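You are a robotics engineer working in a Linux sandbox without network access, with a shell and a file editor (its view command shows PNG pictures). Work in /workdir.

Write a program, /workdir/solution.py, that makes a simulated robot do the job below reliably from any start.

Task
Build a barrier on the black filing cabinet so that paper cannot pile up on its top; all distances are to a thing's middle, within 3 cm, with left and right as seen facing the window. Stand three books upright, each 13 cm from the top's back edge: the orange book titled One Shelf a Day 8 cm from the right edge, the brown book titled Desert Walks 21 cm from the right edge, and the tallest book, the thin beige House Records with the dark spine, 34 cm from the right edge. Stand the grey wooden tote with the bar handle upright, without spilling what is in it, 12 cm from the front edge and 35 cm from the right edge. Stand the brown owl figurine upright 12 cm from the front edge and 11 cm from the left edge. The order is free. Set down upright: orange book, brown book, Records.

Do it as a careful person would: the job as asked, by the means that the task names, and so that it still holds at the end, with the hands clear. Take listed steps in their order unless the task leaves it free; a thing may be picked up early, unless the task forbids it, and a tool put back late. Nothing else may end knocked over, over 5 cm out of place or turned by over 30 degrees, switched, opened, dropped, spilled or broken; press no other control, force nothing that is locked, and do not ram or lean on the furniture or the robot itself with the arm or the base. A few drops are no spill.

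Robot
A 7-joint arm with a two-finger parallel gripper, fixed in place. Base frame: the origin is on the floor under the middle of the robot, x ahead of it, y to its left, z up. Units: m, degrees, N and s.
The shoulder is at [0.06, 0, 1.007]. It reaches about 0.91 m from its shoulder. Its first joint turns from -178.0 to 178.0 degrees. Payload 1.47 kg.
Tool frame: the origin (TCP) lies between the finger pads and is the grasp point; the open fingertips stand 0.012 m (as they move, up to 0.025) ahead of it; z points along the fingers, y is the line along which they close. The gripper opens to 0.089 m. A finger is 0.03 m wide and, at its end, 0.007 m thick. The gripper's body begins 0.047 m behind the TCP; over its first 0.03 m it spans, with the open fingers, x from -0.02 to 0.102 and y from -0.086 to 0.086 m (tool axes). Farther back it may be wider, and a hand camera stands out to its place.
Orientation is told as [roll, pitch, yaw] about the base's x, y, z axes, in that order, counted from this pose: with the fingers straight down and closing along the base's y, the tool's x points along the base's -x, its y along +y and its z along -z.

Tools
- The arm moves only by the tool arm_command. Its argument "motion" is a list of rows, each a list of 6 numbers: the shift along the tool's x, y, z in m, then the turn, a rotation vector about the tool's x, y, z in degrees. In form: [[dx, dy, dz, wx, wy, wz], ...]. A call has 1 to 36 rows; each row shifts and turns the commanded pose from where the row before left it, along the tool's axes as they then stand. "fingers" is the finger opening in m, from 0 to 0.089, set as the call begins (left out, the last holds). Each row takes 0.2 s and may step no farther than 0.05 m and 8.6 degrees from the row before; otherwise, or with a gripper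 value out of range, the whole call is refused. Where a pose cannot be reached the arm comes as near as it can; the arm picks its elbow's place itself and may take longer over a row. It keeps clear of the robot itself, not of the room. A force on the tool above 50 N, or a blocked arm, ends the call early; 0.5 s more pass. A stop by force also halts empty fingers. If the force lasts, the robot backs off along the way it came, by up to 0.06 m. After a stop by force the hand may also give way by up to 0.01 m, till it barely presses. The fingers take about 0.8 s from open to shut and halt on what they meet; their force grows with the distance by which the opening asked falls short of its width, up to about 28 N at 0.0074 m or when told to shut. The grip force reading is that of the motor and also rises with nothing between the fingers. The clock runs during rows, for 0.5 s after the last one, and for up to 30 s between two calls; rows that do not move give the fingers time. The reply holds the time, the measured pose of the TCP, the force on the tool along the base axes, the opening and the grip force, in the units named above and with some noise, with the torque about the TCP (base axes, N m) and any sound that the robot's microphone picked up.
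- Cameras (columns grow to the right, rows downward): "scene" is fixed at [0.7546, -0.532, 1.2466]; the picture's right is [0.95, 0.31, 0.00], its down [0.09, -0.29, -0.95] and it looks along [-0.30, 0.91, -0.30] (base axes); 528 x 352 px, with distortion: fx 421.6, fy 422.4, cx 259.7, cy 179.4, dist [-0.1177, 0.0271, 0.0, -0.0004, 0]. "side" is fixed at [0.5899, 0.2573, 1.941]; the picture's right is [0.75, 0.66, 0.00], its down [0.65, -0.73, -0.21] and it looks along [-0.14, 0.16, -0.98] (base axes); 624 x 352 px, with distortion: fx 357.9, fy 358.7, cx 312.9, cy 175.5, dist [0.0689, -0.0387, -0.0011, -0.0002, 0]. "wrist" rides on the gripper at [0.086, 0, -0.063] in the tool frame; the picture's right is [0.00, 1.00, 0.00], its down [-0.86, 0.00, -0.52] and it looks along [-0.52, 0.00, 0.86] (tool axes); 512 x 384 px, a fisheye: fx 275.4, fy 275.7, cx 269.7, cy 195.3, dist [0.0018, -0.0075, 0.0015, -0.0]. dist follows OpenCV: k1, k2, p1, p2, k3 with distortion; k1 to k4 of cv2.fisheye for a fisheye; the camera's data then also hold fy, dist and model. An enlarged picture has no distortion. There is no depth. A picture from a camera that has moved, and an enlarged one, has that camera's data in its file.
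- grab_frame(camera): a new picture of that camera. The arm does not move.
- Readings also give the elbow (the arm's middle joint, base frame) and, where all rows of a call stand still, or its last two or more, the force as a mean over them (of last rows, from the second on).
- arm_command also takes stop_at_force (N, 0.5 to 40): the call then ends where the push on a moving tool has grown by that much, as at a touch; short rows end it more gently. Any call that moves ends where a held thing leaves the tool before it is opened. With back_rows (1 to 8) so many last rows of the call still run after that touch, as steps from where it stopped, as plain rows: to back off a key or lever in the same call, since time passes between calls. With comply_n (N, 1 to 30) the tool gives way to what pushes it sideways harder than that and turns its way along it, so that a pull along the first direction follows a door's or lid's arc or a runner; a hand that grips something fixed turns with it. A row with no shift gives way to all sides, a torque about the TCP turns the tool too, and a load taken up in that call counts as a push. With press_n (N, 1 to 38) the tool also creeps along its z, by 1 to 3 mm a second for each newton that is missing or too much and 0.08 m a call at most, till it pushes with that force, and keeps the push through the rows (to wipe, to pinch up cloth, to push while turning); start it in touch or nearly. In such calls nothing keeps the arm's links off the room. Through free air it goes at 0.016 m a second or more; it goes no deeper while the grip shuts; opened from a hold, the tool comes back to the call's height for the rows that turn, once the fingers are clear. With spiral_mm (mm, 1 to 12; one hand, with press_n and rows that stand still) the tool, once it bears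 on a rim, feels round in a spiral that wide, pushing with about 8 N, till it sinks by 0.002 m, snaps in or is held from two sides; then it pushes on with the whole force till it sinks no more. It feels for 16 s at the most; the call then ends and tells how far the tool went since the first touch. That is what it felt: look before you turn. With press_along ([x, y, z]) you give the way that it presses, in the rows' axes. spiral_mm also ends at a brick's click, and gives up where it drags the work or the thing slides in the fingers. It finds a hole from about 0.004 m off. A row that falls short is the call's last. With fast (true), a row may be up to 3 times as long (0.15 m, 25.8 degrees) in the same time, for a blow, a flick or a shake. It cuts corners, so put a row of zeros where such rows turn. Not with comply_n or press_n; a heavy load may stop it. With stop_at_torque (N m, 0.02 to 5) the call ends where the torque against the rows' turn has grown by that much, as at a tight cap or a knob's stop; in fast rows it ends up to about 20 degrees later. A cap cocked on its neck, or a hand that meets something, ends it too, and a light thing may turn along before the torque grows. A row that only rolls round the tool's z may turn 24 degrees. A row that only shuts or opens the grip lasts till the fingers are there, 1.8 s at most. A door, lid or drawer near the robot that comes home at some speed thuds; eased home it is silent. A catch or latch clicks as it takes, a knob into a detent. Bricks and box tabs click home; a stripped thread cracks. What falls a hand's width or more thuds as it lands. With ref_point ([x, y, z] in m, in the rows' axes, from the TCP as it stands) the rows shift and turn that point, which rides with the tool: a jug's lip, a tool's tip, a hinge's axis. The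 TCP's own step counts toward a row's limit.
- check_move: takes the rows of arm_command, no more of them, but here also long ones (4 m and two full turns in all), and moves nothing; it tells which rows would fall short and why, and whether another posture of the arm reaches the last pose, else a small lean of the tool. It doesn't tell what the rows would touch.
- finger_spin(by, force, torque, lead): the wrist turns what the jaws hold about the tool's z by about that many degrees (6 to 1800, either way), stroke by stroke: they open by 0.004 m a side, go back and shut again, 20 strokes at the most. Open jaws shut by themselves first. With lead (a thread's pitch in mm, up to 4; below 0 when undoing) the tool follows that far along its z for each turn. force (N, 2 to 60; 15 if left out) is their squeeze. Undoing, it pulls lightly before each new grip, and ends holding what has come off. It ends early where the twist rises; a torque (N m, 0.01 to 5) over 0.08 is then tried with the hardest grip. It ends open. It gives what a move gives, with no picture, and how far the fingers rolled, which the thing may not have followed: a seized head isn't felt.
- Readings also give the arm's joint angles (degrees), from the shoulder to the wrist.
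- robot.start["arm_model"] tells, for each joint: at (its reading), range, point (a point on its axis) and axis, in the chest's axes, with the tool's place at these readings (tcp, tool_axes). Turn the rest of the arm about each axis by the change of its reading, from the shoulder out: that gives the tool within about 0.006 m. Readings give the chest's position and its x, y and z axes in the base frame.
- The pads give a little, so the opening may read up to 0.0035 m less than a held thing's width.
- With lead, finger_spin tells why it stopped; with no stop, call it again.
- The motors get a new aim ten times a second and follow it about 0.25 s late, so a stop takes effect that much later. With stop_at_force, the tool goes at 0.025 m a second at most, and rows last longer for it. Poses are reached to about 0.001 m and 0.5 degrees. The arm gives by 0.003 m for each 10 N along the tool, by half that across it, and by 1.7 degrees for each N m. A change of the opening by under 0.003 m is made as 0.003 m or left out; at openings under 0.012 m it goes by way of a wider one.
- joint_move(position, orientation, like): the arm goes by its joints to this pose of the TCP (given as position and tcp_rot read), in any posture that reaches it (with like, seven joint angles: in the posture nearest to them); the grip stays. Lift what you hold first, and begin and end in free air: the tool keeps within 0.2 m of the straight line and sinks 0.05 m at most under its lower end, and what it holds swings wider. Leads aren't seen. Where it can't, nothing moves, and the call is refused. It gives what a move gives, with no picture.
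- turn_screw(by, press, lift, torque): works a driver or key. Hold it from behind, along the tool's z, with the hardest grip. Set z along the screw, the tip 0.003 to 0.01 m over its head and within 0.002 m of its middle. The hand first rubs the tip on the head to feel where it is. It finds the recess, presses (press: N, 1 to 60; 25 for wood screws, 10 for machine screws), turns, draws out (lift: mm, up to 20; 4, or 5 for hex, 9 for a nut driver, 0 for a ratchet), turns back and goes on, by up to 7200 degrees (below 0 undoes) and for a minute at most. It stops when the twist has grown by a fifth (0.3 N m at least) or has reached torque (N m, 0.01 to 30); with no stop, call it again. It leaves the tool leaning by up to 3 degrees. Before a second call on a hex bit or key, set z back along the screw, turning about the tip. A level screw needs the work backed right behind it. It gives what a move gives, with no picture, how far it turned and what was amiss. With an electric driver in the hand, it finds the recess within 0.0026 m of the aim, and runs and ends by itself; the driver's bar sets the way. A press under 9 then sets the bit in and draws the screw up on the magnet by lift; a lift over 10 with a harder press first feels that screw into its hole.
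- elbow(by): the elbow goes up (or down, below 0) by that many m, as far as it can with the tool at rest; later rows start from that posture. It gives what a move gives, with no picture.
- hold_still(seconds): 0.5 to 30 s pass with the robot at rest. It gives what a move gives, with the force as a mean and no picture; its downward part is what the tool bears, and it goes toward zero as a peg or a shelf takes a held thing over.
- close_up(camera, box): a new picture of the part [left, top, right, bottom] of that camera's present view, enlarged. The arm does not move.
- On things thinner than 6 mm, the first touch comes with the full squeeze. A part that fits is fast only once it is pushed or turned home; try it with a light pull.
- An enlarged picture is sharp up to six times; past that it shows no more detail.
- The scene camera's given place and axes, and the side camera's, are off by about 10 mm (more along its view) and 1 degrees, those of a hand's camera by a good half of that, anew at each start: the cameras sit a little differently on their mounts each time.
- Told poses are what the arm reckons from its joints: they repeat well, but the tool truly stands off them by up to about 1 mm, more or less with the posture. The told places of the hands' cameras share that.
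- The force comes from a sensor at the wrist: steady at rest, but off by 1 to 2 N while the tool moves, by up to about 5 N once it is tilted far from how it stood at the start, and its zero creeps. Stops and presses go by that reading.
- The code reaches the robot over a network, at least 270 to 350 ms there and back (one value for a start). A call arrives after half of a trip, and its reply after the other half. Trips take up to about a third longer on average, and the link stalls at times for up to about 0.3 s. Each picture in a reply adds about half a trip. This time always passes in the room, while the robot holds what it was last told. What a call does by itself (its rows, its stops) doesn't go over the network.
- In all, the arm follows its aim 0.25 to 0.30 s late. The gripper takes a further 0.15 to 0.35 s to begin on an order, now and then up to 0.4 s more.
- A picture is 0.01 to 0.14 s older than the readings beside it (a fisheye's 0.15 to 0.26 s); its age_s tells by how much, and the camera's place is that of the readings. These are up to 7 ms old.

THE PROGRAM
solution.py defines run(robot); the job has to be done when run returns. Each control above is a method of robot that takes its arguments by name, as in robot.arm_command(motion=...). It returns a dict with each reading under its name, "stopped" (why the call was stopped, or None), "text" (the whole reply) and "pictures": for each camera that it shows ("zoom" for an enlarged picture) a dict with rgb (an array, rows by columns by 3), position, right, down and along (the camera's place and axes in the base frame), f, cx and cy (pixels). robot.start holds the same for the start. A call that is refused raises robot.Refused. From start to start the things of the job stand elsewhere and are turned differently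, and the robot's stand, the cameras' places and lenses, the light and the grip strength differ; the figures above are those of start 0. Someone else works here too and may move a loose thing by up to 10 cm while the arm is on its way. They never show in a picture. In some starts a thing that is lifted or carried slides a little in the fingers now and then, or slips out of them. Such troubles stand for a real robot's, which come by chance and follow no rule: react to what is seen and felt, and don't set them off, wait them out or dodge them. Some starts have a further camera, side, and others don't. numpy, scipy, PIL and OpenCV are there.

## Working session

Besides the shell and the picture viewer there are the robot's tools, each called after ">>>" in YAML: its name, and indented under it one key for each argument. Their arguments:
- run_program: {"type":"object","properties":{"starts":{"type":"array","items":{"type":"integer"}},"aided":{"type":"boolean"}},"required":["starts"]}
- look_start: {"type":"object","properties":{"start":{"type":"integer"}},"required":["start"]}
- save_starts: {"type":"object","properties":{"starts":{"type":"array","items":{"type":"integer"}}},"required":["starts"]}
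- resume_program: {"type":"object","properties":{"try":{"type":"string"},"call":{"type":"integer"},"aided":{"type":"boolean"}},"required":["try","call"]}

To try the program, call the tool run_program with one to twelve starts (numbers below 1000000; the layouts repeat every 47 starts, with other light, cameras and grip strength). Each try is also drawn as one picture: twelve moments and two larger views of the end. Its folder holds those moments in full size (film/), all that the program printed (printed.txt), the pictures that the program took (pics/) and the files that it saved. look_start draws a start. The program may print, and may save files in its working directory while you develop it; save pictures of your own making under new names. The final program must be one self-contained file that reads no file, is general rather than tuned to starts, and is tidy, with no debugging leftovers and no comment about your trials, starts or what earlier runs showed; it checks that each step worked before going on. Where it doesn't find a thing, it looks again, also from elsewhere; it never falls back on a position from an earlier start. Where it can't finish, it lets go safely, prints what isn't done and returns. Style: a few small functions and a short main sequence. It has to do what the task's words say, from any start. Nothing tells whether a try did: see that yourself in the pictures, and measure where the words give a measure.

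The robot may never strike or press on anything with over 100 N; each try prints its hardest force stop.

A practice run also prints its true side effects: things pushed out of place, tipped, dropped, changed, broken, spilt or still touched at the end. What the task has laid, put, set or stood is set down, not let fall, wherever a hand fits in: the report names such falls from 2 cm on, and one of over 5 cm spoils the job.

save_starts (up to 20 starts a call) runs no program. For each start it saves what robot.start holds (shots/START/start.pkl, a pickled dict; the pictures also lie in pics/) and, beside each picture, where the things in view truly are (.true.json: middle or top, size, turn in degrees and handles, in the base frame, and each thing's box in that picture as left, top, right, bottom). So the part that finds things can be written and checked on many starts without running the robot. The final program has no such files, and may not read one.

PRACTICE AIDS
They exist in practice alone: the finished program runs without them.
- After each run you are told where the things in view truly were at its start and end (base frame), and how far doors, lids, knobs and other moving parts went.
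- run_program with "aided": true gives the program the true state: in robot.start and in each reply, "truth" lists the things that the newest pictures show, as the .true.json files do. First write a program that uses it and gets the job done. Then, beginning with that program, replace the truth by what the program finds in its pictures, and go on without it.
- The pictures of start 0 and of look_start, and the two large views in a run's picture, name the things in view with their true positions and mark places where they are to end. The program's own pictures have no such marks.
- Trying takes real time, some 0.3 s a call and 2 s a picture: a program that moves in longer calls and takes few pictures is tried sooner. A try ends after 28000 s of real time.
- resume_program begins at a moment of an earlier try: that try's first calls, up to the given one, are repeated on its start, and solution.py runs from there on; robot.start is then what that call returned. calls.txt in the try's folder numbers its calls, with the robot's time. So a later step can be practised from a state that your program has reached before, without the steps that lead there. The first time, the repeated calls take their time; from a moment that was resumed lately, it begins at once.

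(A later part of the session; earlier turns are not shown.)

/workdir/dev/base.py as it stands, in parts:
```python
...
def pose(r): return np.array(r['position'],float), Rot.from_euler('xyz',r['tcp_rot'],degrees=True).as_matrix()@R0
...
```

>>> run_program:
  starts: [1,3,7,13,19,23,25,28]
  aided: true

```text
start 1: the program ran to its end; ended at 204 s after 110 calls; force stops 0; side effects: none; picture: runs/007_start1/film.png
truly, at the start (base frame, m): hardback book middle [0.412, 0.478, 0.904], turned -45.0 degrees; filing cabinet top top [0.378, 0.386, 0.78], turned -45.0 degrees; hardback book middle [0.392, 0.503, 0.902], turned -45.0 degrees; record book middle [0.286, 0.623, 0.932], turned -45.0 degrees; wooden tote middle [0.179, 0.405, 0.955], turned -53.0 degrees; owl figurine middle [0.438, 0.046, 0.831], turned 32.0 degrees; hang tag middle [0.258, 0.3, 1.08], turned to 0.0 degrees (shut -80.0, open 80.0); glass float ball middle [0.162, 0.461, 0.837], turned -15.0 degrees; wooden ball middle [0.228, 0.374, 0.837], turned -15.0 degrees; hardback book middle [0.321, 0.575, 0.903], turned -45.0 degrees; hardback book middle [0.339, 0.555, 0.903], turned -45.0 degrees
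truly, at the end (base frame, m): hardback book middle [0.668, 0.255, 0.904], turned -45.0 degrees; filing cabinet top top [0.378, 0.386, 0.78], turned -45.0 degrees; hardback book middle [0.578, 0.343, 0.902], turned -45.0 degrees; record book middle [0.144, 0.478, 0.932], turned -45.0 degrees; wooden tote middle [0.338, 0.234, 0.955], turned -46.0 degrees; owl figurine middle [0.506, 0.089, 0.831], turned 32.0 degrees
truly, parts that move: hang tag turns from -80 (shut) to 80 (open) degrees: 0 at the start, -0.5 to 0.1 on the way, -0.5 at the end; fourth blind slat turns from 0 (shut) to 85 (open) degrees: 0 at the start, 0 to 0 on the way, 0 at the end; fifth blind slat turns from 0 (shut) to 85 (open) degrees: 0 at the start, 0 to 0 on the way, 0 at the end; third blind slat turns from 0 (shut) to 85 (open) degrees: 0 at the start, 0 to 0 on the way, 0 at the end; sixth blind slat turns from 0 (shut) to 85 (open) degrees: 0 at the start, 0 to 0 on the way, 0 at the end; second blind slat turns from 0 (shut) to 85 (open) degrees: 0 at the start, 0 to 0 on the way, 0 at the end; first blind slat turns from 0 (shut) to 85 (open) degrees: 0 at the start, 0 to 0 on the way, 0 at the end; upper file drawer slides from 0 (shut) to 360 (open) mm: 0 at the start, 0 to 0 on the way, 0 at the end

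start 3: the program ran to its end; ended at 207 s after 110 calls; force stops 0; side effects: none; picture: runs/007_start3/film.png
truly, at the start (base frame, m): hardback book middle [0.412, 0.478, 0.904], turned -45.0 degrees; filing cabinet top top [0.378, 0.386, 0.78], turned -45.0 degrees; hardback book middle [0.392, 0.503, 0.902], turned -45.0 degrees; record book middle [0.286, 0.623, 0.932], turned -45.0 degrees; wooden tote middle [0.179, 0.405, 0.955], turned -53.0 degrees; owl figurine middle [0.552, 0.065, 0.831], turned -118.0 degrees; hang tag middle [0.258, 0.3, 1.08], turned to 0.0 degrees (shut -80.0, open 80.0); wooden ball middle [0.228, 0.374, 0.837], turned -15.0 degrees
truly, at the end (base frame, m): hardback book middle [0.669, 0.254, 0.904], turned -45.0 degrees; filing cabinet top top [0.378, 0.386, 0.78], turned -45.0 degrees; hardback book middle [0.577, 0.343, 0.902], turned -45.0 degrees; record book middle [0.142, 0.481, 0.932], turned -45.0 degrees; wooden tote middle [0.339, 0.234, 0.955], turned -46.0 degrees; owl figurine middle [0.506, 0.088, 0.831], turned -117.0 degrees
truly, parts that move: hang tag turns from -80 (shut) to 80 (open) degrees: 0 at the start, -0.9 to 0 on the way, -0.8 at the end; fourth blind slat turns from 0 (shut) to 85 (open) degrees: 0 at the start, 0 to 0 on the way, 0 at the end; fifth blind slat turns from 0 (shut) to 85 (open) degrees: 0 at the start, 0 to 0 on the way, 0 at the end; third blind slat turns from 0 (shut) to 85 (open) degrees: 0 at the start, 0 to 0 on the way, 0 at the end; sixth blind slat turns from 0 (shut) to 85 (open) degrees: 0 at the start, 0 to 0 on the way, 0 at the end; second blind slat turns from 0 (shut) to 85 (open) degrees: 0 at the start, 0 to 0 on the way,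 0 at the end; first blind slat turns from 0 (shut) to 85 (open) degrees: 0 at the start, 0 to 0 on the way, 0 at the end; seventh blind slat turns from 0 (shut) to 85 (open) degrees: 0 at the start, 0 to 0 on the way, 0 at the end

start 7: the program ran to its end; ended at 212 s after 110 calls; force stops 0; side effects: book tipped; book tipped; book on the floor; picture: runs/007_start7/film.png
truly, at the start (base frame, m): hardback book middle [0.483, 0.478, 0.904], turned -45.0 degrees; filing cabinet top top [0.449, 0.386, 0.78], turned -45.0 degrees; hardback book middle [0.462, 0.503, 0.902], turned -45.0 degrees; record book middle [0.357, 0.623, 0.932], turned -45.0 degrees; wooden tote middle [0.249, 0.405, 0.955], turned -53.0 degrees; owl figurine middle [0.404, 0.18, 0.831], turned 55.0 degrees; hang tag middle [0.329, 0.3, 1.08], turned to 0.0 degrees (shut -80.0, open 80.0); wooden ball middle [0.299, 0.374, 0.837], turned -15.0 degrees; hardback book middle [0.41, 0.555, 0.903], turned -45.0 degrees; hardback book middle [0.391, 0.575, 0.903], turned -45.0 degrees; glass float ball middle [0.233, 0.461, 0.837], turned -15.0 degrees
truly, at the end (base frame, m): hardback book middle [0.754, -0.123, 0.017], turned 71.0 degrees; filing cabinet top top [0.449, 0.386, 0.78], turned -45.0 degrees; hardback book middle [0.646, 0.341, 0.794], turned -136.0 degrees; record book middle [0.229, 0.495, 0.932], turned -45.0 degrees; wooden tote middle [0.409, 0.236, 0.955], turned -45.0 degrees; owl figurine middle [0.577, 0.09, 0.831], turned 53.0 degrees
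truly, parts that move: hang tag turns from -80 (shut) to 80 (open) degrees: 0 at the start, -0.4 to 0.1 on the way, -0.3 at the end; fourth blind slat turns from 0 (shut) to 85 (open) degrees: 0 at the start, 0 to 0 on the way, 0 at the end; fifth blind slat turns from 0 (shut) to 85 (open) degrees: 0 at the start, 0 to 0 on the way, 0 at the end; third blind slat turns from 0 (shut) to 85 (open) degrees: 0 at the start, 0 to 0 on the way, 0 at the end; sixth blind slat turns from 0 (shut) to 85 (open) degrees: 0 at the start, 0 to 0 on the way, 0 at the end; second blind slat turns from 0 (shut) to 85 (open) degrees: 0 at the start, 0 to 0 on the way, 0 at the end; first blind slat turns from 0 (shut) to 85 (open) degrees: 0 at the start, 0 to 0 on the way, 0 at the end; seventh blind slat turns from 0 (shut) to 85 (open) degrees: 0 at the start, 0 to 0 on the way, 0 at the end

start 13: the program ran to its end; ended at 210 s after 111 calls; force stops 0; side effects: none; picture: runs/007_start13/film.png
truly, at the start (base frame, m): hardback book middle [0.483, 0.478, 0.904], turned -45.0 degrees; filing cabinet top top [0.449, 0.386, 0.78], turned -45.0 degrees; hardback book middle [0.462, 0.503, 0.902], turned -45.0 degrees; record book middle [0.357, 0.623, 0.932], turned -45.0 degrees; wooden tote middle [0.249, 0.405, 0.955], turned -53.0 degrees; owl figurine middle [0.682, 0.103, 0.831], turned 105.0 degrees; hang tag middle [0.329, 0.3, 1.08], turned to 0.0 degrees (shut -80.0, open 80.0)
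truly, at the end (base frame, m): hardback book middle [0.717, 0.269, 0.904], turned -44.0 degrees; filing cabinet top top [0.449, 0.386, 0.78], turned -45.0 degrees; hardback book middle [0.648, 0.344, 0.902], turned -45.0 degrees; record book middle [0.214, 0.478, 0.932], turned -45.0 degrees; wooden tote middle [0.409, 0.233, 0.955], turned -45.0 degrees; owl figurine middle [0.577, 0.089, 0.831], turned 107.0 degrees
truly, parts that move: hang tag turns from -80 (shut) to 80 (open) degrees: 0 at the start, -0.5 to 0.2 on the way, -0.4 at the end; fourth blind slat turns from 0 (shut) to 85 (open) degrees: 0 at the start, 0 to 0 on the way, 0 at the end; fifth blind slat turns from 0 (shut) to 85 (open) degrees: 0 at the start, 0 to 0 on the way, 0 at the end; third blind slat turns from 0 (shut) to 85 (open) degrees: 0 at the start, 0 to 0 on the way, 0 at the end; sixth blind slat turns from 0 (shut) to 85 (open) degrees: 0 at the start, 0 to 0 on the way, 0 at the end; second blind slat turns from 0 (shut) to 85 (open) degrees: 0 at the start, 0 to 0 on the way, 0 at the end; first blind slat turns from 0 (shut) to 85 (open) degrees: 0 at the start, 0 to 0 on the way, 0 at the end; upper file drawer slides from 0 (shut) to 360 (open) mm: 0 at the start, 0 to 0 on the way, 0 at the end

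start 19: the program ran to its end; ended at 205 s after 110 calls; force stops 0; side effects: none; picture: runs/007_start19/film.png
truly, at the start (base frame, m): hardback book middle [0.448, 0.513, 0.904], turned -45.0 degrees; filing cabinet top top [0.414, 0.421, 0.78], turned -45.0 degrees; hardback book middle [0.427, 0.538, 0.902], turned -45.0 degrees; record book middle [0.322, 0.658, 0.932], turned -45.0 degrees; wooden tote middle [0.214, 0.441, 0.955], turned -53.0 degrees; owl figurine middle [0.383, 0.187, 0.831], turned 161.0 degrees; hang tag middle [0.294, 0.335, 1.08], turned to 0.0 degrees (shut -80.0, open 80.0)
truly, at the end (base frame, m): hardback book middle [0.701, 0.288, 0.904], turned -45.0 degrees; filing cabinet top top [0.414, 0.421, 0.78], turned -45.0 degrees; hardback book middle [0.611, 0.379, 0.902], turned -45.0 degrees; record book middle [0.18, 0.513, 0.932], turned -45.0 degrees; wooden tote middle [0.375, 0.269, 0.955], turned -45.0 degrees; owl figurine middle [0.537, 0.119, 0.831], turned 163.0 degrees
truly, parts that move: hang tag turns from -80 (shut) to 80 (open) degrees: 0 at the start, -0.8 to 0.1 on the way, -0.7 at the end; fourth blind slat turns from 0 (shut) to 85 (open) degrees: 0 at the start, 0 to 0 on the way, 0 at the end; fifth blind slat turns from 0 (shut) to 85 (open) degrees: 0 at the start, 0 to 0 on the way, 0 at the end; third blind slat turns from 0 (shut) to 85 (open) degrees: 0 at the start, 0 to 0 on the way, 0 at the end; sixth blind slat turns from 0 (shut) to 85 (open) degrees: 0 at the start, 0 to 0 on the way, 0 at the end; second blind slat turns from 0 (shut) to 85 (open) degrees: 0 at the start, 0 to 0 on the way, 0 at the end; first blind slat turns from 0 (shut) to 85 (open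) degrees: 0 at the start, 0 to 0 on the way, 0 at the end; upper file drawer slides from 0 (shut) to 360 (open) mm: -0 at the start, -0 to -0 on the way, 0 at the end

start 23: the program ran to its end; ended at 210 s after 110 calls; force stops 0; side effects: none; picture: runs/007_start23/film.png
truly, at the start (base frame, m): hardback book middle [0.377, 0.513, 0.904], turned -45.0 degrees; filing cabinet top top [0.343, 0.421, 0.78], turned -45.0 degrees; hardback book middle [0.356, 0.538, 0.902], turned -45.0 degrees; record book middle [0.251, 0.658, 0.932], turned -45.0 degrees; wooden tote middle [0.143, 0.441, 0.955], turned -53.0 degrees; owl figurine middle [0.411, 0.135, 0.831], turned -154.0 degrees; hang tag middle [0.223, 0.335, 1.08], turned to 0.0 degrees (shut -80.0, open 80.0); wooden ball middle [0.193, 0.41, 0.837], turned -15.0 degrees; glass float ball middle [0.127, 0.497, 0.837], turned -15.0 degrees; hardback book middle [0.304, 0.59, 0.903], turned -45.0 degrees; hardback book middle [0.285, 0.61, 0.903], turned -45.0 degrees
truly, at the end (base frame, m): hardback book middle [0.634, 0.288, 0.904], turned -45.0 degrees; filing cabinet top top [0.343, 0.421, 0.78], turned -45.0 degrees; hardback book middle [0.541, 0.379, 0.902], turned -45.0 degrees; record book middle [0.109, 0.515, 0.932], turned -45.0 degrees; wooden tote middle [0.301, 0.272, 0.955], turned -45.0 degrees; owl figurine middle [0.471, 0.124, 0.831], turned -154.0 degrees
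truly, parts that move: hang tag turns from -80 (shut) to 80 (open) degrees: 0 at the start, -0.6 to 0 on the way, -0.2 at the end; fourth blind slat turns from 0 (shut) to 85 (open) degrees: 0 at the start, 0 to 0 on the way, 0 at the end; fifth blind slat turns from 0 (shut) to 85 (open) degrees: 0 at the start, 0 to 0 on the way, 0 at the end; third blind slat turns from 0 (shut) to 85 (open) degrees: 0 at the start, 0 to 0 on the way, 0 at the end; sixth blind slat turns from 0 (shut) to 85 (open) degrees: 0 at the start, 0 to 0 on the way, 0 at the end; second blind slat turns from 0 (shut) to 85 (open) degrees: 0 at the start, 0 to 0 on the way, 0 at the end; first blind slat turns from 0 (shut) to 85 (open) degrees: 0 at the start, 0 to 0 on the way, 0 at the end; seventh blind slat turns from 0 (shut) to 85 (open) degrees: 0 at the start, 0 to 0 on the way, 0 at the end

start 25: the program ran to its end; ended at 212 s after 110 calls; force stops 0; side effects: none; picture: runs/007_start25/film.png
truly, at the start (base frame, m): hardback book middle [0.448, 0.513, 0.904], turned -45.0 degrees; filing cabinet top top [0.413, 0.421, 0.78], turned -45.0 degrees; hardback book middle [0.427, 0.538, 0.902], turned -45.0 degrees; record book middle [0.321, 0.658, 0.932], turned -45.0 degrees; wooden tote middle [0.214, 0.441, 0.955], turned -53.0 degrees; owl figurine middle [0.332, 0.197, 0.831], turned -157.0 degrees; hang tag middle [0.294, 0.335, 1.08], turned to 0.0 degrees (shut -80.0, open 80.0); wooden ball middle [0.263, 0.41, 0.837], turned -15.0 degrees; hardback book middle [0.375, 0.59, 0.903], turned -45.0 degrees; hardback book middle [0.356, 0.61, 0.903], turned -45.0 degrees; glass float ball middle [0.198, 0.497, 0.837], turned -15.0 degrees
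truly, at the end (base frame, m): hardback book middle [0.703, 0.287, 0.904], turned -45.0 degrees; filing cabinet top top [0.413, 0.421, 0.78], turned -45.0 degrees; hardback book middle [0.612, 0.378, 0.902], turned -45.0 degrees; record book middle [0.18, 0.515, 0.932], turned -45.0 degrees; wooden tote middle [0.37, 0.273, 0.955], turned -45.0 degrees; owl figurine middle [0.54, 0.125, 0.831], turned -157.0 degrees
truly, parts that move: hang tag turns from -80 (shut) to 80 (open) degrees: 0 at the start, -0.5 to 0.1 on the way, -0.5 at the end; fourth blind slat turns from 0 (shut) to 85 (open) degrees: 0 at the start, 0 to 0 on the way, 0 at the end; fifth blind slat turns from 0 (shut) to 85 (open) degrees: 0 at the start, 0 to 0 on the way, 0 at the end; third blind slat turns from 0 (shut) to 85 (open) degrees: 0 at the start, 0 to 0 on the way, 0 at the end; sixth blind slat turns from 0 (shut) to 85 (open) degrees: 0 at the start, 0 to 0 on the way, 0 at the end; second blind slat turns from 0 (shut) to 85 (open) degrees: 0 at the start, 0 to 0 on the way, 0 at the end; first blind slat turns from 0 (shut) to 85 (open) degrees: 0 at the start, 0 to 0 on the way, 0 at the end; seventh blind slat turns from 0 (shut) to 85 (open) degrees: 0 at the start, 0 to 0 on the way, 0 at the end

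start 28: the program ran to its end; ended at 212 s after 110 calls; force stops 0; side effects: none; picture: runs/007_start28/film.png
truly, at the start (base frame, m): hardback book middle [0.412, 0.549, 0.904], turned -45.0 degrees; filing cabinet top top [0.378, 0.456, 0.78], turned -45.0 degrees; hardback book middle [0.392, 0.574, 0.902], turned -45.0 degrees; record book middle [0.286, 0.694, 0.932], turned -45.0 degrees; wooden tote middle [0.179, 0.476, 0.955], turned -53.0 degrees; owl figurine middle [0.318, 0.277, 0.831], turned 32.0 degrees; hang tag middle [0.258, 0.371, 1.08], turned to 0.0 degrees (shut -80.0, open 80.0); wooden ball middle [0.228, 0.445, 0.837], turned -15.0 degrees; glass float ball middle [0.162, 0.532, 0.837], turned -15.0 degrees; hardback book middle [0.339, 0.626, 0.903], turned -45.0 degrees; hardback book middle [0.321, 0.645, 0.903], turned -45.0 degrees
truly, at the end (base frame, m): hardback book middle [0.669, 0.324, 0.904], turned -45.0 degrees; filing cabinet top top [0.378, 0.456, 0.78], turned -45.0 degrees; hardback book middle [0.578, 0.412, 0.902], turned -45.0 degrees; record book middle [0.142, 0.55, 0.932], turned -45.0 degrees; wooden tote middle [0.341, 0.304, 0.955], turned -45.0 degrees; owl figurine middle [0.507, 0.16, 0.831], turned 33.0 degrees
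truly, parts that move: hang tag turns from -80 (shut) to 80 (open) degrees: 0 at the start, -0.6 to 0 on the way, -0.3 at the end; fifth blind slat turns from 0 (shut) to 85 (open) degrees: 0 at the start, 0 to 0 on the way, 0 at the end; sixth blind slat turns from 0 (shut) to 85 (open) degrees: 0 at the start, 0 to 0 on the way, 0 at the end; fourth blind slat turns from 0 (shut) to 85 (open) degrees: 0 at the start, 0 to 0 on the way, 0 at the end; third blind slat turns from 0 (shut) to 85 (open) degrees: 0 at the start, 0 to 0 on the way, 0 at the end; second blind slat turns from 0 (shut) to 85 (open) degrees: 0 at the start, 0 to 0 on the way, 0 at the end; first blind slat turns from 0 (shut) to 85 (open) degrees: 0 at the start, 0 to 0 on the way, 0 at the end; upper file drawer slides from 0 (shut) to 360 (open) mm: 0 at the start, 0 to 0 on the way, 0 at the end
```

```bash
cd /workdir; cat > lg.sh <<'E'
#!/bin/bash
sed -n "/^$2/,/^$3/p" $1/out.txt | sed -E 's/the commanded pose.*got//; s/None \[.*\]//; s/stopped in row ([0-9]+): the force on the tool changed by as much as was asked/TOUCH\1/; s/\[[-0-9., ]+, [-0-9.]+\]//; s/angerr [0-9.]+ //' | tr -s ' ' | cut -c1-220
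E
chmod +x lg.sh; ./lg.sh runs/007_start7 ORANGE OWL; echo; ./lg.sh runs/007_start13 ORANGE BROWN | tail -12; grep -l -i -E 'left the|slip|sound|thud' runs/007*/out.txt
```

```text
ORANGE
tilt 18
go [-0.041 0.0391 0.36 ] at [-0.04 0.0394 0.3615] F [-0.3 -0.8 0.2] T [ 0.11 -0.04 -0.02] op 0.0601 0.0 30.4
 * wedge [-0.321 0.115 0.014] 0.0 0
go [-0.041 0.0791 0.3 ] at [-0.0403 0.0793 0.299 ] F [-0.1 -0.1 -0.1] T [ 0.02 -0.01 0. ] op 0.0601 0.0 33.1
go [-0.04 0.0891 0.28 ] at [-0.0407 0.0886 0.2818] F [0.1 0.1 0.9] T [-0.01 0.03 0.02] op 0.0601 0.0 34.8
go [-0.04 0.0891 0.25 ] at [-0.0408 0.0885 0.2684] F [ 0. -0.1 0.5] T [-0.04 -0.01 0. ] op 0.0601 0.1 TOUCH8; 37.2
go [-0.04 0.0891 0.2699] at [-0.0395 0.089 0.2697] F [-0.1 0.1 -0.1] T [0. 0. 0.] op 0.0601 0.1 39.2
go [-0.013 0.0891 0.2699] at [-0.0138 0.0892 0.2692] F [-0.4 -0. 0.1] T [ 0.01 -0.01 -0.01] op 0.0601 0.0 42.0
go [-0.013 0.0891 0.23 ] at [-0.0132 0.0894 0.2294] F [-0.4 -0. 0.2] T [-0. 0.03 0.01] op 0.0601 0.1 44.4
grip 0.0 at [-0.0143 0.0899 0.2292] F [-1.7 -0.3 -0.1] T [-0. 0.31 0.03] op 0.0349 22.9 None 46.7
go [-0.0143 0.0899 0.2452] at [-0.0125 0.0894 0.2449] F [-0.1 0.4 -7.8] T [-0.01 -0.01 0. ] op 0.034 21.4 48.6
 * orange [-0.013 0.09 0.14 ] 0.0 1
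go [0.3 0.11 0.246] at [0.3 0.1094 0.2453] F [ 0.1 0.1 -7.8] T [0. 0. 0.] op 0.034 20.5 55.1
 * orange [0.299 0.11 0.14 ] 0.0 1
go [0.3 0.1094 0.2053] at [0.3004 0.1089 0.2295] F [-0.6 -0.1 -4. ] T [-0.07 -0. 0.02] op 0.034 20.9 TOUCH7; 58.0
grip 0.07 at [0.3001 0.1103 0.2283] F [0.1 0.1 0. ] T [-0. 0.01 0. ] op 0.0695 0.1 None 60.6
go [0.3001 0.0887 0.2949] at [0.3 0.0875 0.294 ] F [-0.2 -0.1 -1. ] T [ 0.05 -0.02 0.01] op 0.0695 0.1 61.9
 * orange [0.298 0.109 0.124] 0.0 0
BROWN
go [-0.0735 0.0619 0.32 ] at [-0.0732 0.0624 0.3204] F [-0. 0.1 -0.5] T [ 0. -0.01 0. ] op 0.0556 0.1 65.4
go [-0.0735 0.0919 0.29 ] at [-0.0747 0.0912 0.2905] F [ 0.3 -0.1 -0.1] T [0.03 0.04 0.01] op 0.0556 0.1 67.5
go [-0.0735 0.0919 0.226 ] at [-0.0727 0.0922 0.2265] F [-0.3 -0. 0.4] T [ 0.01 -0.05 0.01] op 0.0556 0.1 71.0
grip 0.0 at [-0.073 0.0923 0.2262] F [-0.5 -0.1 -0.1] T [ 0.03 -0.01 0. ] op 0.0279 24.0 None 72.7
go [-0.073 0.0923 0.2382] at [-0.0727 0.0923 0.2381] F [-0.1 -0.1 -6.4] T [ 0.04 -0.01 0. ] op 0.0279 23.8 74.4
 * brown [-0.073 0.093 0.134] 0.0 0
go [0.17 0.11 0.238] at [0.1703 0.1087 0.2383] F [-0.3 -0.3 1.5] T [-0.04 0.62 0.06] op 0.0332 24.6 79.5
 * brown [0.118 0.104 0.115] 2.0 27
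go [0.1703 0.1087 0.1983] at [0.1718 0.1088 0.2378] F [1.5 0.1 1.9] T [-0.04 0.3 0.06] op 0.0332 23.6 TOUCH3; 81.5
grip 0.07 at [0.17 0.1096 0.2381] F [ 0. -0.1 0. ] T [0.03 0.01 0. ] op 0.0695 0.0 None 83.2
go [0.1701 0.0976 0.3071] at [0.1701 0.0973 0.3068] F [ 0.4 -0.7 0.5] T [0.1 0.06 0.02] op 0.0695 0.1 84.7
 * orange [ 0.576 -0.144 -0.763] 116.0 90
 * brown [0.171 0.107 0.014] -91.0 90
OWL

go [-0.013 0.0891 0.2706] at [-0.014 0.0888 0.2714] F [-0.5 -0.4 0.2] T [ 0.01 -0.01 -0.01] op 0.06 0.3 43.6
go [-0.013 0.0891 0.23 ] at [-0.0132 0.0897 0.2294] F [-0.4 -0.1 0.4] T [-0.01 -0.01 0. ] op 0.06 0.0 46.2
grip 0.0 at [-0.0123 0.0894 0.2298] F [-0.6 -0.7 0.2] T [-0. 0.14 0.09] op 0.034 28.0 None 48.4
go [-0.0123 0.0894 0.2458] at [-0.0126 0.0895 0.2446] F [ 0.1 -0.1 -7.6] T [0.01 0. 0. ] op 0.034 28.0 50.3
 * orange [-0.013 0.09 0.14 ] 0.0 1
go [0.3 0.11 0.246] at [0.2983 0.1099 0.2506] F [-3.2 -0.4 1.3] T [-0.16 0.77 0.03] op 0.0365 28.0 55.9
 * orange [0.284 0.107 0.125] 1.0 8
go [0.2983 0.1099 0.2106] at [0.2995 0.1095 0.2506] F [-1.4 -0.1 -0.2] T [-0.18 0.5 -0.04] op 0.0365 28.1 TOUCH3; 57.8
grip 0.07 at [0.2996 0.1109 0.2509] F [-0.4 -0. 0.7] T [-0.02 0.05 0. ] op 0.07 0.2 None 59.4
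go [0.2995 0.0894 0.3175] at [0.2994 0.0894 0.317 ] F [-0.1 -0.1 -0.3] T [ 0.03 -0.01 0. ] op 0.0695 0.1 60.7
 * orange [0.275 0.107 0.124] 1.0 1
BROWN
```

View /workdir/runs/007_start7/film.png

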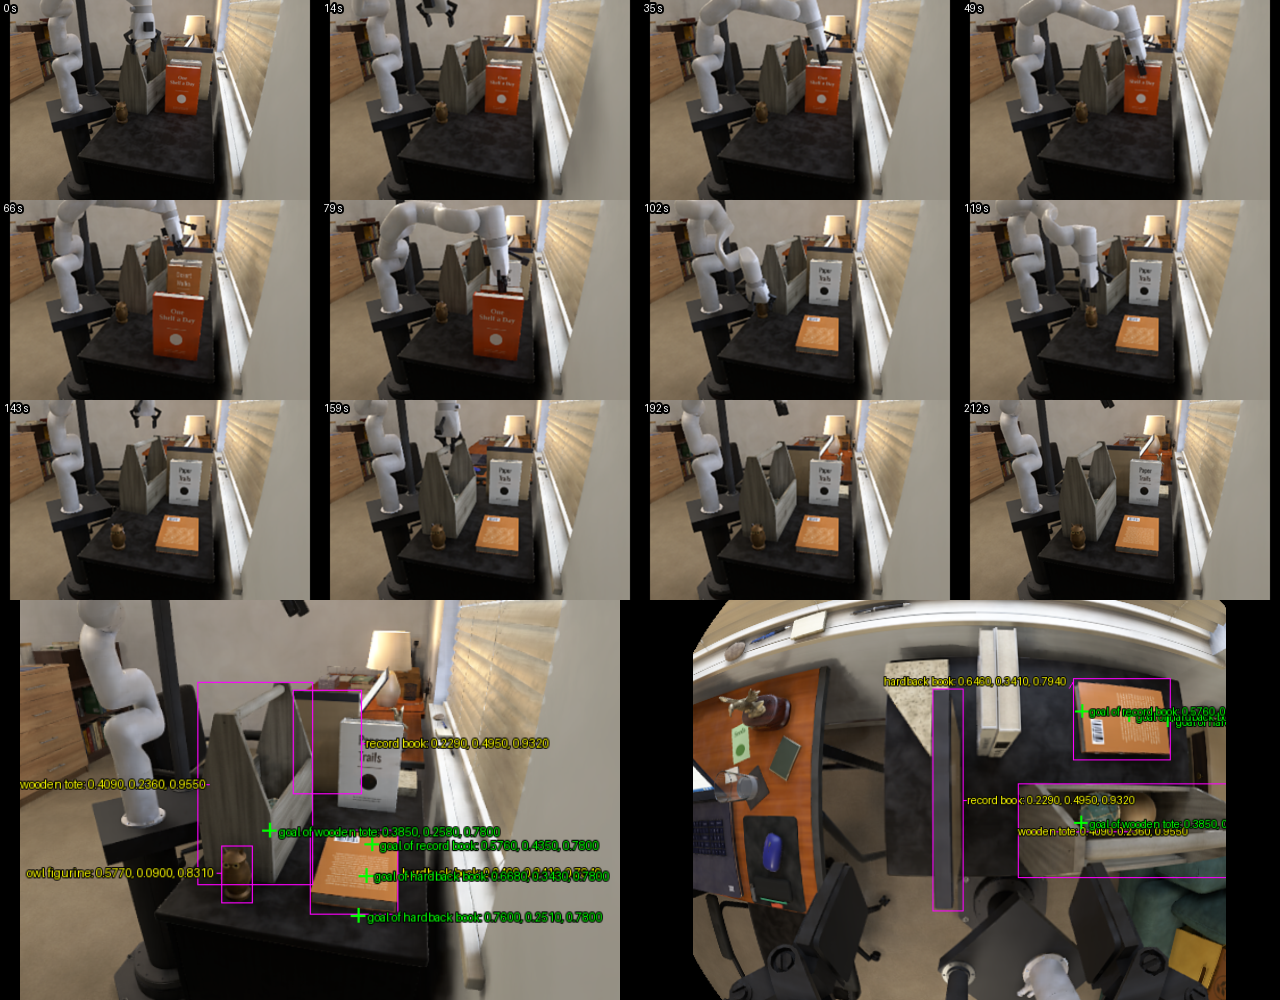

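```bash
cd /workdir; for s in 1 3 7 13 19 23 25 28; do echo "=== $s"; grep -E '^\s+\*|^[A-Z]' runs/007_start$s/out.txt | grep -v -E 'ball|grey|wedge' | sed -n '/^ORANGE/,$p' | tr -s ' ' | tr -d '*[]' | tr '\n' ' ' | tr -s ' '; echo; done; sed -n '/^clock/,/chest axes/p' runs/007_start13/out.txt | head -14; grep -A3 -m1 '^go' runs/007_start13/out.txt | cut -c1-200; grep '^go' runs/007_start13/out.txt | grep -o '\[[-0-9., ]*, [-0-9.]*\]' | awk 'NR%5==0' | tr '\n' ' '
```

```text
=== 1
ORANGE orange -0.012 0.09 0.141 0.0 1 orange 0.298 0.112 0.142 0.0 1 orange 0.298 0.112 0.124 0.0 0 BROWN brown -0.073 0.093 0.134 0.0 0 brown 0.172 0.111 0.134 0.0 0 brown 0.172 0.111 0.122 0.0 0 OWL owl 0.282 -0.199 0.062 77.0 0 owl 0.14 -0.12 0.051 77.0 0 owl 0.14 -0.12 0.063 77.0 0 owl 0.301 -0.12 0.051 77.0 0 TOTE tote -0.156 -0.129 0.189 -8.0 1 tote 0.08 -0.136 0.191 -1.0 0 tote 0.079 -0.136 0.175 -1.0 0 RECORD record -0.233 0.103 0.164 0.0 0 record -0.231 -0.1 0.163 0.0 0 record -0.231 -0.1 0.152 0.0 0 
=== 3
ORANGE orange -0.013 0.09 0.137 0.0 1 orange 0.301 0.111 0.137 0.0 1 orange 0.299 0.112 0.124 0.0 0 BROWN brown -0.072 0.092 0.134 0.0 0 brown 0.171 0.109 0.135 0.0 0 brown 0.171 0.11 0.122 0.0 0 OWL owl 0.349 -0.105 0.063 -73.0 0 owl 0.139 -0.118 0.051 -72.0 0 owl 0.141 -0.118 0.063 -72.0 0 owl 0.301 -0.12 0.051 -72.0 0 TOTE tote -0.155 -0.127 0.19 -8.0 0 tote 0.08 -0.136 0.19 -1.0 0 tote 0.08 -0.135 0.175 -1.0 0 RECORD record -0.231 0.103 0.164 0.0 0 record -0.233 -0.102 0.165 0.0 0 record -0.234 -0.1 0.152 0.0 0 
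=== 7
ORANGE orange -0.013 0.09 0.14 0.0 1 orange 0.299 0.11 0.14 0.0 1 orange 0.298 0.109 0.124 0.0 0 BROWN brown -0.073 0.093 0.134 0.0 0 brown 0.118 0.104 0.115 2.0 27 orange 0.576 -0.144 -0.763 116.0 90 brown 0.171 0.107 0.014 -91.0 90 OWL owl 0.063 -0.196 0.051 98.0 0 owl 0.064 -0.197 0.063 99.0 0 owl 0.139 -0.12 0.051 98.0 0 owl 0.14 -0.12 0.063 98.0 0 owl 0.3 -0.119 0.051 98.0 0 TOTE tote -0.155 -0.129 0.189 -8.0 0 tote 0.077 -0.135 0.19 0.0 0 tote 0.078 -0.134 0.175 0.0 0 RECORD record -0.233 0.103 0.165 0.0 0 record -0.233 -0.078 0.152 0.0 0 
=== 13
ORANGE orange -0.013 0.09 0.14 0.0 1 orange 0.284 0.107 0.125 1.0 8 orange 0.275 0.107 0.124 1.0 1 BROWN orange 0.272 0.107 0.124 1.0 0 brown -0.074 0.092 0.134 0.0 0 brown 0.17 0.111 0.134 0.0 0 brown 0.17 0.111 0.122 0.0 0 OWL owl 0.363 -0.036 0.051 152.0 0 owl 0.138 -0.101 0.051 152.0 0 owl 0.139 -0.1 0.063 152.0 0 owl 0.301 -0.12 0.051 152.0 0 TOTE tote -0.155 -0.128 0.189 -8.0 0 tote 0.079 -0.137 0.19 -1.0 0 tote 0.08 -0.136 0.175 0.0 0 RECORD record -0.231 -0.101 0.153 0.0 0 
=== 19
ORANGE orange -0.016 0.091 0.14 1.0 1 orange 0.299 0.11 0.141 0.0 1 orange 0.297 0.109 0.124 0.0 0 BROWN brown -0.074 0.093 0.134 0.0 0 brown 0.168 0.11 0.128 0.0 0 brown 0.169 0.11 0.122 0.0 0 OWL owl 0.144 -0.187 0.063 206.0 0 owl 0.14 -0.12 0.051 206.0 0 owl 0.14 -0.119 0.063 207.0 0 owl 0.301 -0.127 0.051 208.0 0 TOTE tote -0.156 -0.129 0.189 -8.0 0 tote 0.08 -0.136 0.188 0.0 0 tote 0.08 -0.135 0.175 0.0 0 RECORD record -0.233 0.103 0.164 0.0 0 record -0.232 -0.1 0.16 0.0 1 record -0.231 -0.1 0.152 0.0 0 
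=== 23
ORANGE orange -0.013 0.09 0.14 0.0 1 orange 0.3 0.112 0.141 0.0 1 orange 0.3 0.112 0.124 0.0 0 BROWN brown -0.073 0.093 0.134 0.0 0 brown 0.17 0.11 0.132 0.0 0 brown 0.17 0.11 0.122 0.0 0 OWL owl 0.25 -0.153 0.063 -109.0 0 owl 0.141 -0.119 0.051 -109.0 0 owl 0.142 -0.118 0.063 -109.0 0 owl 0.301 -0.12 0.051 -109.0 0 TOTE tote -0.156 -0.126 0.188 -8.0 0 tote 0.078 -0.136 0.192 0.0 1 tote 0.076 -0.135 0.175 0.0 0 RECORD record -0.232 0.103 0.163 0.0 0 record -0.232 -0.099 0.163 0.0 0 record -0.232 -0.099 0.152 0.0 0 
=== 25
ORANGE orange -0.013 0.091 0.14 0.0 0 orange 0.301 0.11 0.124 0.0 0 BROWN brown -0.074 0.093 0.134 0.0 0 brown 0.17 0.11 0.135 0.0 1 brown 0.171 0.11 0.122 0.0 0 OWL owl 0.101 -0.217 0.062 -112.0 0 owl 0.139 -0.12 0.051 -112.0 0 owl 0.139 -0.12 0.062 -112.0 0 owl 0.299 -0.12 0.051 -112.0 0 TOTE tote -0.154 -0.129 0.19 -8.0 0 tote 0.078 -0.136 0.189 0.0 1 tote 0.074 -0.135 0.175 0.0 0 RECORD record -0.233 0.103 0.164 0.0 0 record -0.233 -0.098 0.165 0.0 0 record -0.231 -0.098 0.152 0.0 0 
=== 28
ORANGE orange -0.014 0.091 0.138 0.0 1 orange 0.3 0.112 0.141 0.0 0 orange 0.299 0.112 0.124 0.0 0 BROWN brown -0.073 0.093 0.134 0.0 0 brown 0.17 0.11 0.134 0.0 1 brown 0.173 0.11 0.122 0.0 0 OWL owl 0.084 -0.169 0.063 77.0 0 owl 0.14 -0.12 0.051 77.0 0 owl 0.14 -0.12 0.063 77.0 0 owl 0.301 -0.118 0.051 78.0 0 TOTE tote -0.155 -0.127 0.191 -8.0 0 tote 0.084 -0.135 0.19 0.0 2 tote 0.081 -0.134 0.175 0.0 0 RECORD record -0.233 0.103 0.164 0.0 0 record -0.233 -0.1 0.166 0.0 0 record -0.233 -0.1 0.152 0.0 0 
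clock: 11.9
position: [0.414, 0.2798, 1.2605]
tcp_rot: [0.3, 20.2, -135.1]
force: [-0.1, 0.0, 0.1]
ft_torque: [0.01, -0.01, 0.01]
opening: 0.0887
grasp_force: 0.1
joint angles: [-8.1, -17.0, 33.8, 88.2, 15.4, 86.5, -16.9]
elbow: [0.02, 0.0351, 1.3001]
out of reach, approached as far as the arm can: row 1
chest position: [-0.0001, -0.0001, 1.0069]
chest axes: [[1.0, 0.0, 0.0], [0.0, 1.0, 0.0], [0.0, 0.0, 1.0]]
go [ 0.2506 -0.3325  0.45  ] at [ 0.2507 -0.3331  0.45  ] angerr 0.1 F [-0.3 -0.1  0.1] T [ 0.03 -0.04  0.  ] op 0.0887 0.1 None [-84.8, -37.2, 42.9, 90.1, 27.3, 116.1, 144.4] 1.7
    * orange [-0.041  0.089  0.124] 0.0 0
    * brown [-0.074  0.092  0.122] 0.0 0
    * record [-0.233  0.103  0.152] 0.0 0
[2.8, -2.3, 14.2, 76.6, 20.4, 112.6, -106.3] [13.1, 10.9, 41.5, 84.1, -10.4, 70.0, 10.0] [14.9, 20.9, 38.5, 86.6, -16.7, 59.2, 10.6] [4.7, 43.4, 29.6, 41.9, -13.8, 81.2, -21.0] [11.3, 39.6, 32.0, 60.2, -18.9, 75.2, -6.5] [-1.3, 56.2, 21.2, 26.7, -4.4, 108.7, 43.2] [-0.6, 15.7, 21.6, 118.8, 15.2, 56.1, 56.3] [-7.7, 19.1, 18.8, 113.7, -8.5, 48.4, -29.2] [17.1, 0.0, 47.9, 78.0, 0.0, 102.2, 117.9] [6.5, -7.1, 24.3, 86.2, 2.9, 100.0, 76.4] [23.4, -10.7, 47.8, 110.9, 0.9, 61.5, 26.4] [26.7, -2.7, -8.7, 77.1, 19.7, 112.2, -105.7] 
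```

```bash
cd /workdir; ./lg.sh runs/007_start7 OWL TOTE | head -14; echo; ./lg.sh runs/007_start7 RECORD END | head -12; echo ==13;  ./lg.sh runs/007_start13 OWL TOTE | head -16;  ./lg.sh runs/007_start13 RECORD END | head -11; echo ==25; ./lg.sh runs/007_start25 ORANGE BROWN | tail -9; echo ==19;  ./lg.sh runs/007_start19 BROWN OWL | tail -10
```

```text
OWL
go [ 0.17 -0.05 0.42] at [ 0.1689 -0.0501 0.4201] F [-0.4 -0.1 0.5] T [ 0. -0.04 0.01] op 0.0888 0.1 87.3
go [ 0.14 -0.1775 0.42 ] at [ 0.1399 -0.1768 0.4189] F [ 0.4 0.2 -0.2] T [-0.01 0.06 0.01] op 0.0884 0.1 91.7
go [ 0.1549 -0.1775 0.1708] at [ 0.1549 -0.1779 0.171 ] F [ 0.5 -0.2 -0.4] T [ 0.05 0.09 -0.01] op 0.0884 0.1 94.5
 * owl [ 0.063 -0.196 0.051] 98.0 0
go [ 0.104 -0.1959 0.1708] at [ 0.1031 -0.1959 0.1709] F [ 0.2 -0.5 -0.6] T [ 0.06 0.08 -0.02] op 0.0884 0.0 96.5
go [ 0.0629 -0.1959 0.058 ] at [ 0.0631 -0.196 0.058 ] F [ 0.4 -0.1 -0.4] T [0.01 0.07 0.01] op 0.0884 0.0 102.2
grip 0.0 at [ 0.0632 -0.1962 0.0579] F [ 1. 0. -0.4] T [0.04 0.08 0. ] op 0.0592 23.5 None 104.4
go [ 0.0632 -0.1962 0.0699] at [ 0.0639 -0.1962 0.0698] F [ 0.4 0. -3.3] T [-0.01 0.09 0. ] op 0.0592 24.0 106.2
 * owl [ 0.064 -0.197 0.063] 99.0 0
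go [ 0.14 -0.1 0.07] at [ 0.1407 -0.0997 0.0706] F [ 0.1 0.1 -3. ] T [-0.01 0.02 0.01] op 0.0592 24.0 109.0
go [ 0.14 -0.12 0.058] at [ 0.1394 -0.1204 0.0583] F [ 0.6 -0.1 -3. ] T [0.01 0.08 0.01] op 0.0592 24.2 110.9
grip 0.089 at [ 0.1392 -0.1202 0.0584] F [ 0.6 0. -0.4] T [-0. 0.1 0. ] op 0.0888 0.1 None 112.7
go [ 0.1734 -0.1202 0.1524] at [ 0.174 -0.1206 0.1515] F [ 0.7 0. -0.1] T [-0.01 0.11 0. ] op 0.0888 0.0 114.3

RECORD
go [-0.2326 0.0025 0.4 ] at [-0.2333 0.0027 0.4017] F [-0.4 -0.5 0.6] T [ 0.06 -0.04 0. ] op 0.0596 0.0 170.5
go [-0.2326 0.0887 0.3361] at [-0.2319 0.0884 0.3361] F [-0.1 0.1 -0.1] T [ 0. -0.01 0.01] op 0.0596 0.0 173.3
go [-0.2326 0.1025 0.288 ] at [-0.2331 0.1026 0.287 ] F [-0.1 -0. -0.1] T [ 0.01 -0.02 0.01] op 0.0596 0.1 177.0
grip 0.0 at [-0.2329 0.1027 0.287 ] F [ 0. -0.1 0. ] T [ 0.01 -0.04 -0.01] op 0.0208 23.8 None 178.9
go [-0.2329 0.1027 0.299 ] at [-0.2333 0.1024 0.2994] F [-0.4 -0.1 -8.3] T [ 0.07 -0.01 -0.01] op 0.0208 24.0 180.6
 * record [-0.233 0.103 0.165] 0.0 0
go [-0.2326 -0.1 0.3 ] at [-0.2323 -0.0998 0.2995] F [-0.5 1.9 1.2] T [-0.18 0.03 -0.01] op 0.0208 24.2 184.9
 * record [-0.233 -0.078 0.152] 0.0 0
go [-0.2323 -0.0998 0.2595] at [-0.2326 -0.0999 0.2995] F [-0.2 0.6 0.1] T [-0.01 0.01 0.01] op 0.0208 24.0 TOUCH2; 186.7
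grip 0.06 at [-0.2326 -0.0999 0.2995] F [-0.1 0.1 -0.1] T [-0.01 -0.01 0. ] op 0.0596 0.1 None 188.4
go [-0.233 -0.122 0.3764] at [-0.2326 -0.1216 0.3755] F [-0.3 0.3 -0.4] T [-0.01 -0.06 -0.01] op 0.0596 0.0 189.7
==13
OWL
go [ 0.17 -0.05 0.42] at [ 0.1701 -0.0502 0.42 ] F [ 0.6 0. -0.1] T [-0.01 0.08 0.01] op 0.0887 0.1 86.9
go [ 0.3649 -0.0354 0.42 ] at [ 0.2386 -0.0455 0.4185] F [-0.1 -0. 0.1] T [ 0. -0.01 -0.01] op 0.0887 0.0 89.4
go [ 0.4059 -0.0354 0.1708] at [ 0.3672 -0.0397 0.2243] F [-0.2 0.2 0. ] T [-0.03 -0.03 0.01] op 0.0887 0.0 92.4
go [ 0.4059 -0.0354 0.1708] at [ 0.3733 -0.0394 0.2155] F [-0.1 -0. 0.2] T [ 0. -0.01 -0.01] op 0.0887 0.0 94.1
go [ 0.3649 -0.0354 0.058 ] at [ 0.3647 -0.0357 0.0582] F [-0.1 -0. 0.3] T [ 0.01 -0.02 0. ] op 0.0887 0.1 101.2
grip 0.0 at [ 0.3647 -0.0356 0.0584] F [-0.1 -0.2 0.3] T [ 0.02 -0.01 0. ] op 0.0592 27.8 None 103.4
go [ 0.3647 -0.0356 0.0704] at [ 0.365 -0.0355 0.071 ] F [0.4 1. 0.2] T [-0.01 -0.03 0. ] op 0.0573 20.2 105.2
 * owl [ 0.363 -0.036 0.051] 152.0 0
go [ 0.14 -0.1 0.07] at [ 0.1399 -0.1001 0.071 ] F [1.6 0.6 3.6] T [ 0.07 -0.07 -0.02] op 0.0573 27.5 109.0
go [ 0.14 -0.12 0.058] at [ 0.1391 -0.1016 0.0712] F [ 0. -1.8 2.6] T [ 0. -0.01 0. ] op 0.0573 27.2 TOUCH1; 110.3
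grip 0.089 at [ 0.1397 -0.1001 0.0699] F [-0. 0.1 0.2] T [-0.01 -0. 0. ] op 0.0887 0.0 None 111.9
go [ 0.1739 -0.1001 0.1639] at [ 0.1739 -0.1003 0.1637] F [-0.1 0.1 -0.2] T [-0.04 -0.01 0.01] op 0.0887 0.2 113.5
 * owl [ 0.138 -0.101 0.051] 152.0 0
go [ 0.1379 -0.1011 0.16 ] at [ 0.1384 -0.1006 0.1604] F [ 0. -0.1 0.2] T [0.02 0.02 0. ] op 0.0887 0.1 117.6
go [ 0.1379 -0.1011 0.058 ] at [ 0.1374 -0.102 0.0577] F [-0.1 -0. 0.5] T [ 0.01 -0.01 0. ] op 0.0887 0.1 122.6
RECORD
go [-0.2326 0.0025 0.4 ] at [-0.2335 0.0021 0.4006] F [ 0.4 -0.4 0.3] T [0.04 0.06 0.02] op 0.0595 0.0 168.8
go [-0.2326 0.0887 0.3361] at [-0.2318 0.089 0.338 ] F [ 0. -0.1 0.4] T [-0. 0.01 0.01] op 0.0595 0.0 171.6
go [-0.2326 0.1025 0.288 ] at [-0.2333 0.1025 0.2867] F [ 0. -0.1 0.4] T [0.01 0.01 0. ] op 0.0595 0.0 175.2
grip 0.0 at [-0.2333 0.1025 0.2869] F [ 0.1 -0.2 0.3] T [0.03 0. 0.02] op 0.0208 27.4 None 177.1
go [-0.2333 0.1025 0.2989] at [-0.2335 0.1028 0.2989] F [0.3 0.1 0.4] T [-0.07 -0.06 0.03] op 0.0208 16.4 178.7
go [-0.2326 -0.1 0.3 ] at [-0.2316 -0.1001 0.2983] F [-0.7 1.4 -0.8] T [ 0.22 0.19 -0.02] op 0.0208 28.2 183.2
 * record [-0.231 -0.101 0.153] 0.0 0
go [-0.2316 -0.1001 0.2583] at [-0.2323 -0.1001 0.2983] F [-0.1 -1.1 0.3] T [0.07 0.1 0.05] op 0.0208 27.8 TOUCH3; 185.1
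grip 0.06 at [-0.2317 -0.1001 0.2983] F [ 0. -0.1 0.3] T [0.01 0.01 0. ] op 0.0595 0.2 None 186.8
go [-0.2316 -0.1226 0.375 ] at [-0.2311 -0.1226 0.3751] F [ 0.3 -0.6 -0.2] T [0.07 0.03 0. ] op 0.0595 0.1 188.1
==25
grip 0.0 at [-0.0128 0.0892 0.2298] F [-1.3 1.1 0.3] T [-0.23 0.14 -0.02] op 0.034 27.6 None 46.8
go [-0.0128 0.0892 0.2458] at [-0.0124 0.0894 0.2455] F [-0. 0.1 -7.9] T [-0.04 0.01 0. ] op 0.034 28.1 48.8
 * orange [-0.013 0.091 0.14 ] 0.0 0
go [0.3 0.11 0.246] at [0.3007 0.1088 0.2512] F [-0.6 -0.8 0.7] T [0.06 0.03 0.03] op 0.034 28.0 54.8
 * orange [0.301 0.11 0.124] 0.0 0
go [0.3007 0.1088 0.2112] at [0.3004 0.1088 0.2512] F [-0.4 -0.8 -2.6] T [ 0.16 -0.04 0.01] op 0.034 27.4 TOUCH3; 56.8
grip 0.07 at [0.3006 0.1091 0.2513] F [-0.1 0.1 -0.2] T [-0.01 -0.02 0.01] op 0.0696 0.1 None 59.0
go [0.3005 0.0919 0.3192] at [0.3003 0.0919 0.3185] F [-0.1 0.2 -0.5] T [-0.04 -0.02 -0.01] op 0.0696 0.0 60.2
BROWN
==19
grip 0.0 at [-0.074 0.0917 0.2267] F [ 0.2 -0.2 0.2] T [ 0.01 -0.01 -0.01] op 0.0281 27.8 None 69.2
go [-0.074 0.0917 0.2387] at [-0.0739 0.0921 0.2389] F [ 0. -0.3 -6. ] T [0.03 0. 0. ] op 0.0281 27.8 70.9
 * brown [-0.074 0.093 0.134] 0.0 0
go [0.17 0.11 0.238] at [0.1691 0.1088 0.2382] F [ 0.2 -0.1 -6.1] T [-0.02 0.04 0.01] op 0.0281 27.6 75.9
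 * brown [0.168 0.11 0.128] 0.0 0
go [0.1691 0.1088 0.1982] at [0.1689 0.1088 0.2322] F [ 0.2 0.5 -4.2] T [-0.01 0.01 0.01] op 0.0281 27.9 TOUCH4; 78.2
grip 0.07 at [0.1689 0.1086 0.233 ] F [ 0.1 -0.1 0. ] T [0.02 0.01 0. ] op 0.0699 0.2 None 79.8
go [0.1688 0.0962 0.3019] at [0.1691 0.0956 0.3022] F [-0.1 -0.2 0.4] T [ 0.02 -0.01 0. ] op 0.0699 0.1 81.3
 * brown [0.169 0.11 0.122] 0.0 0
OWL
```

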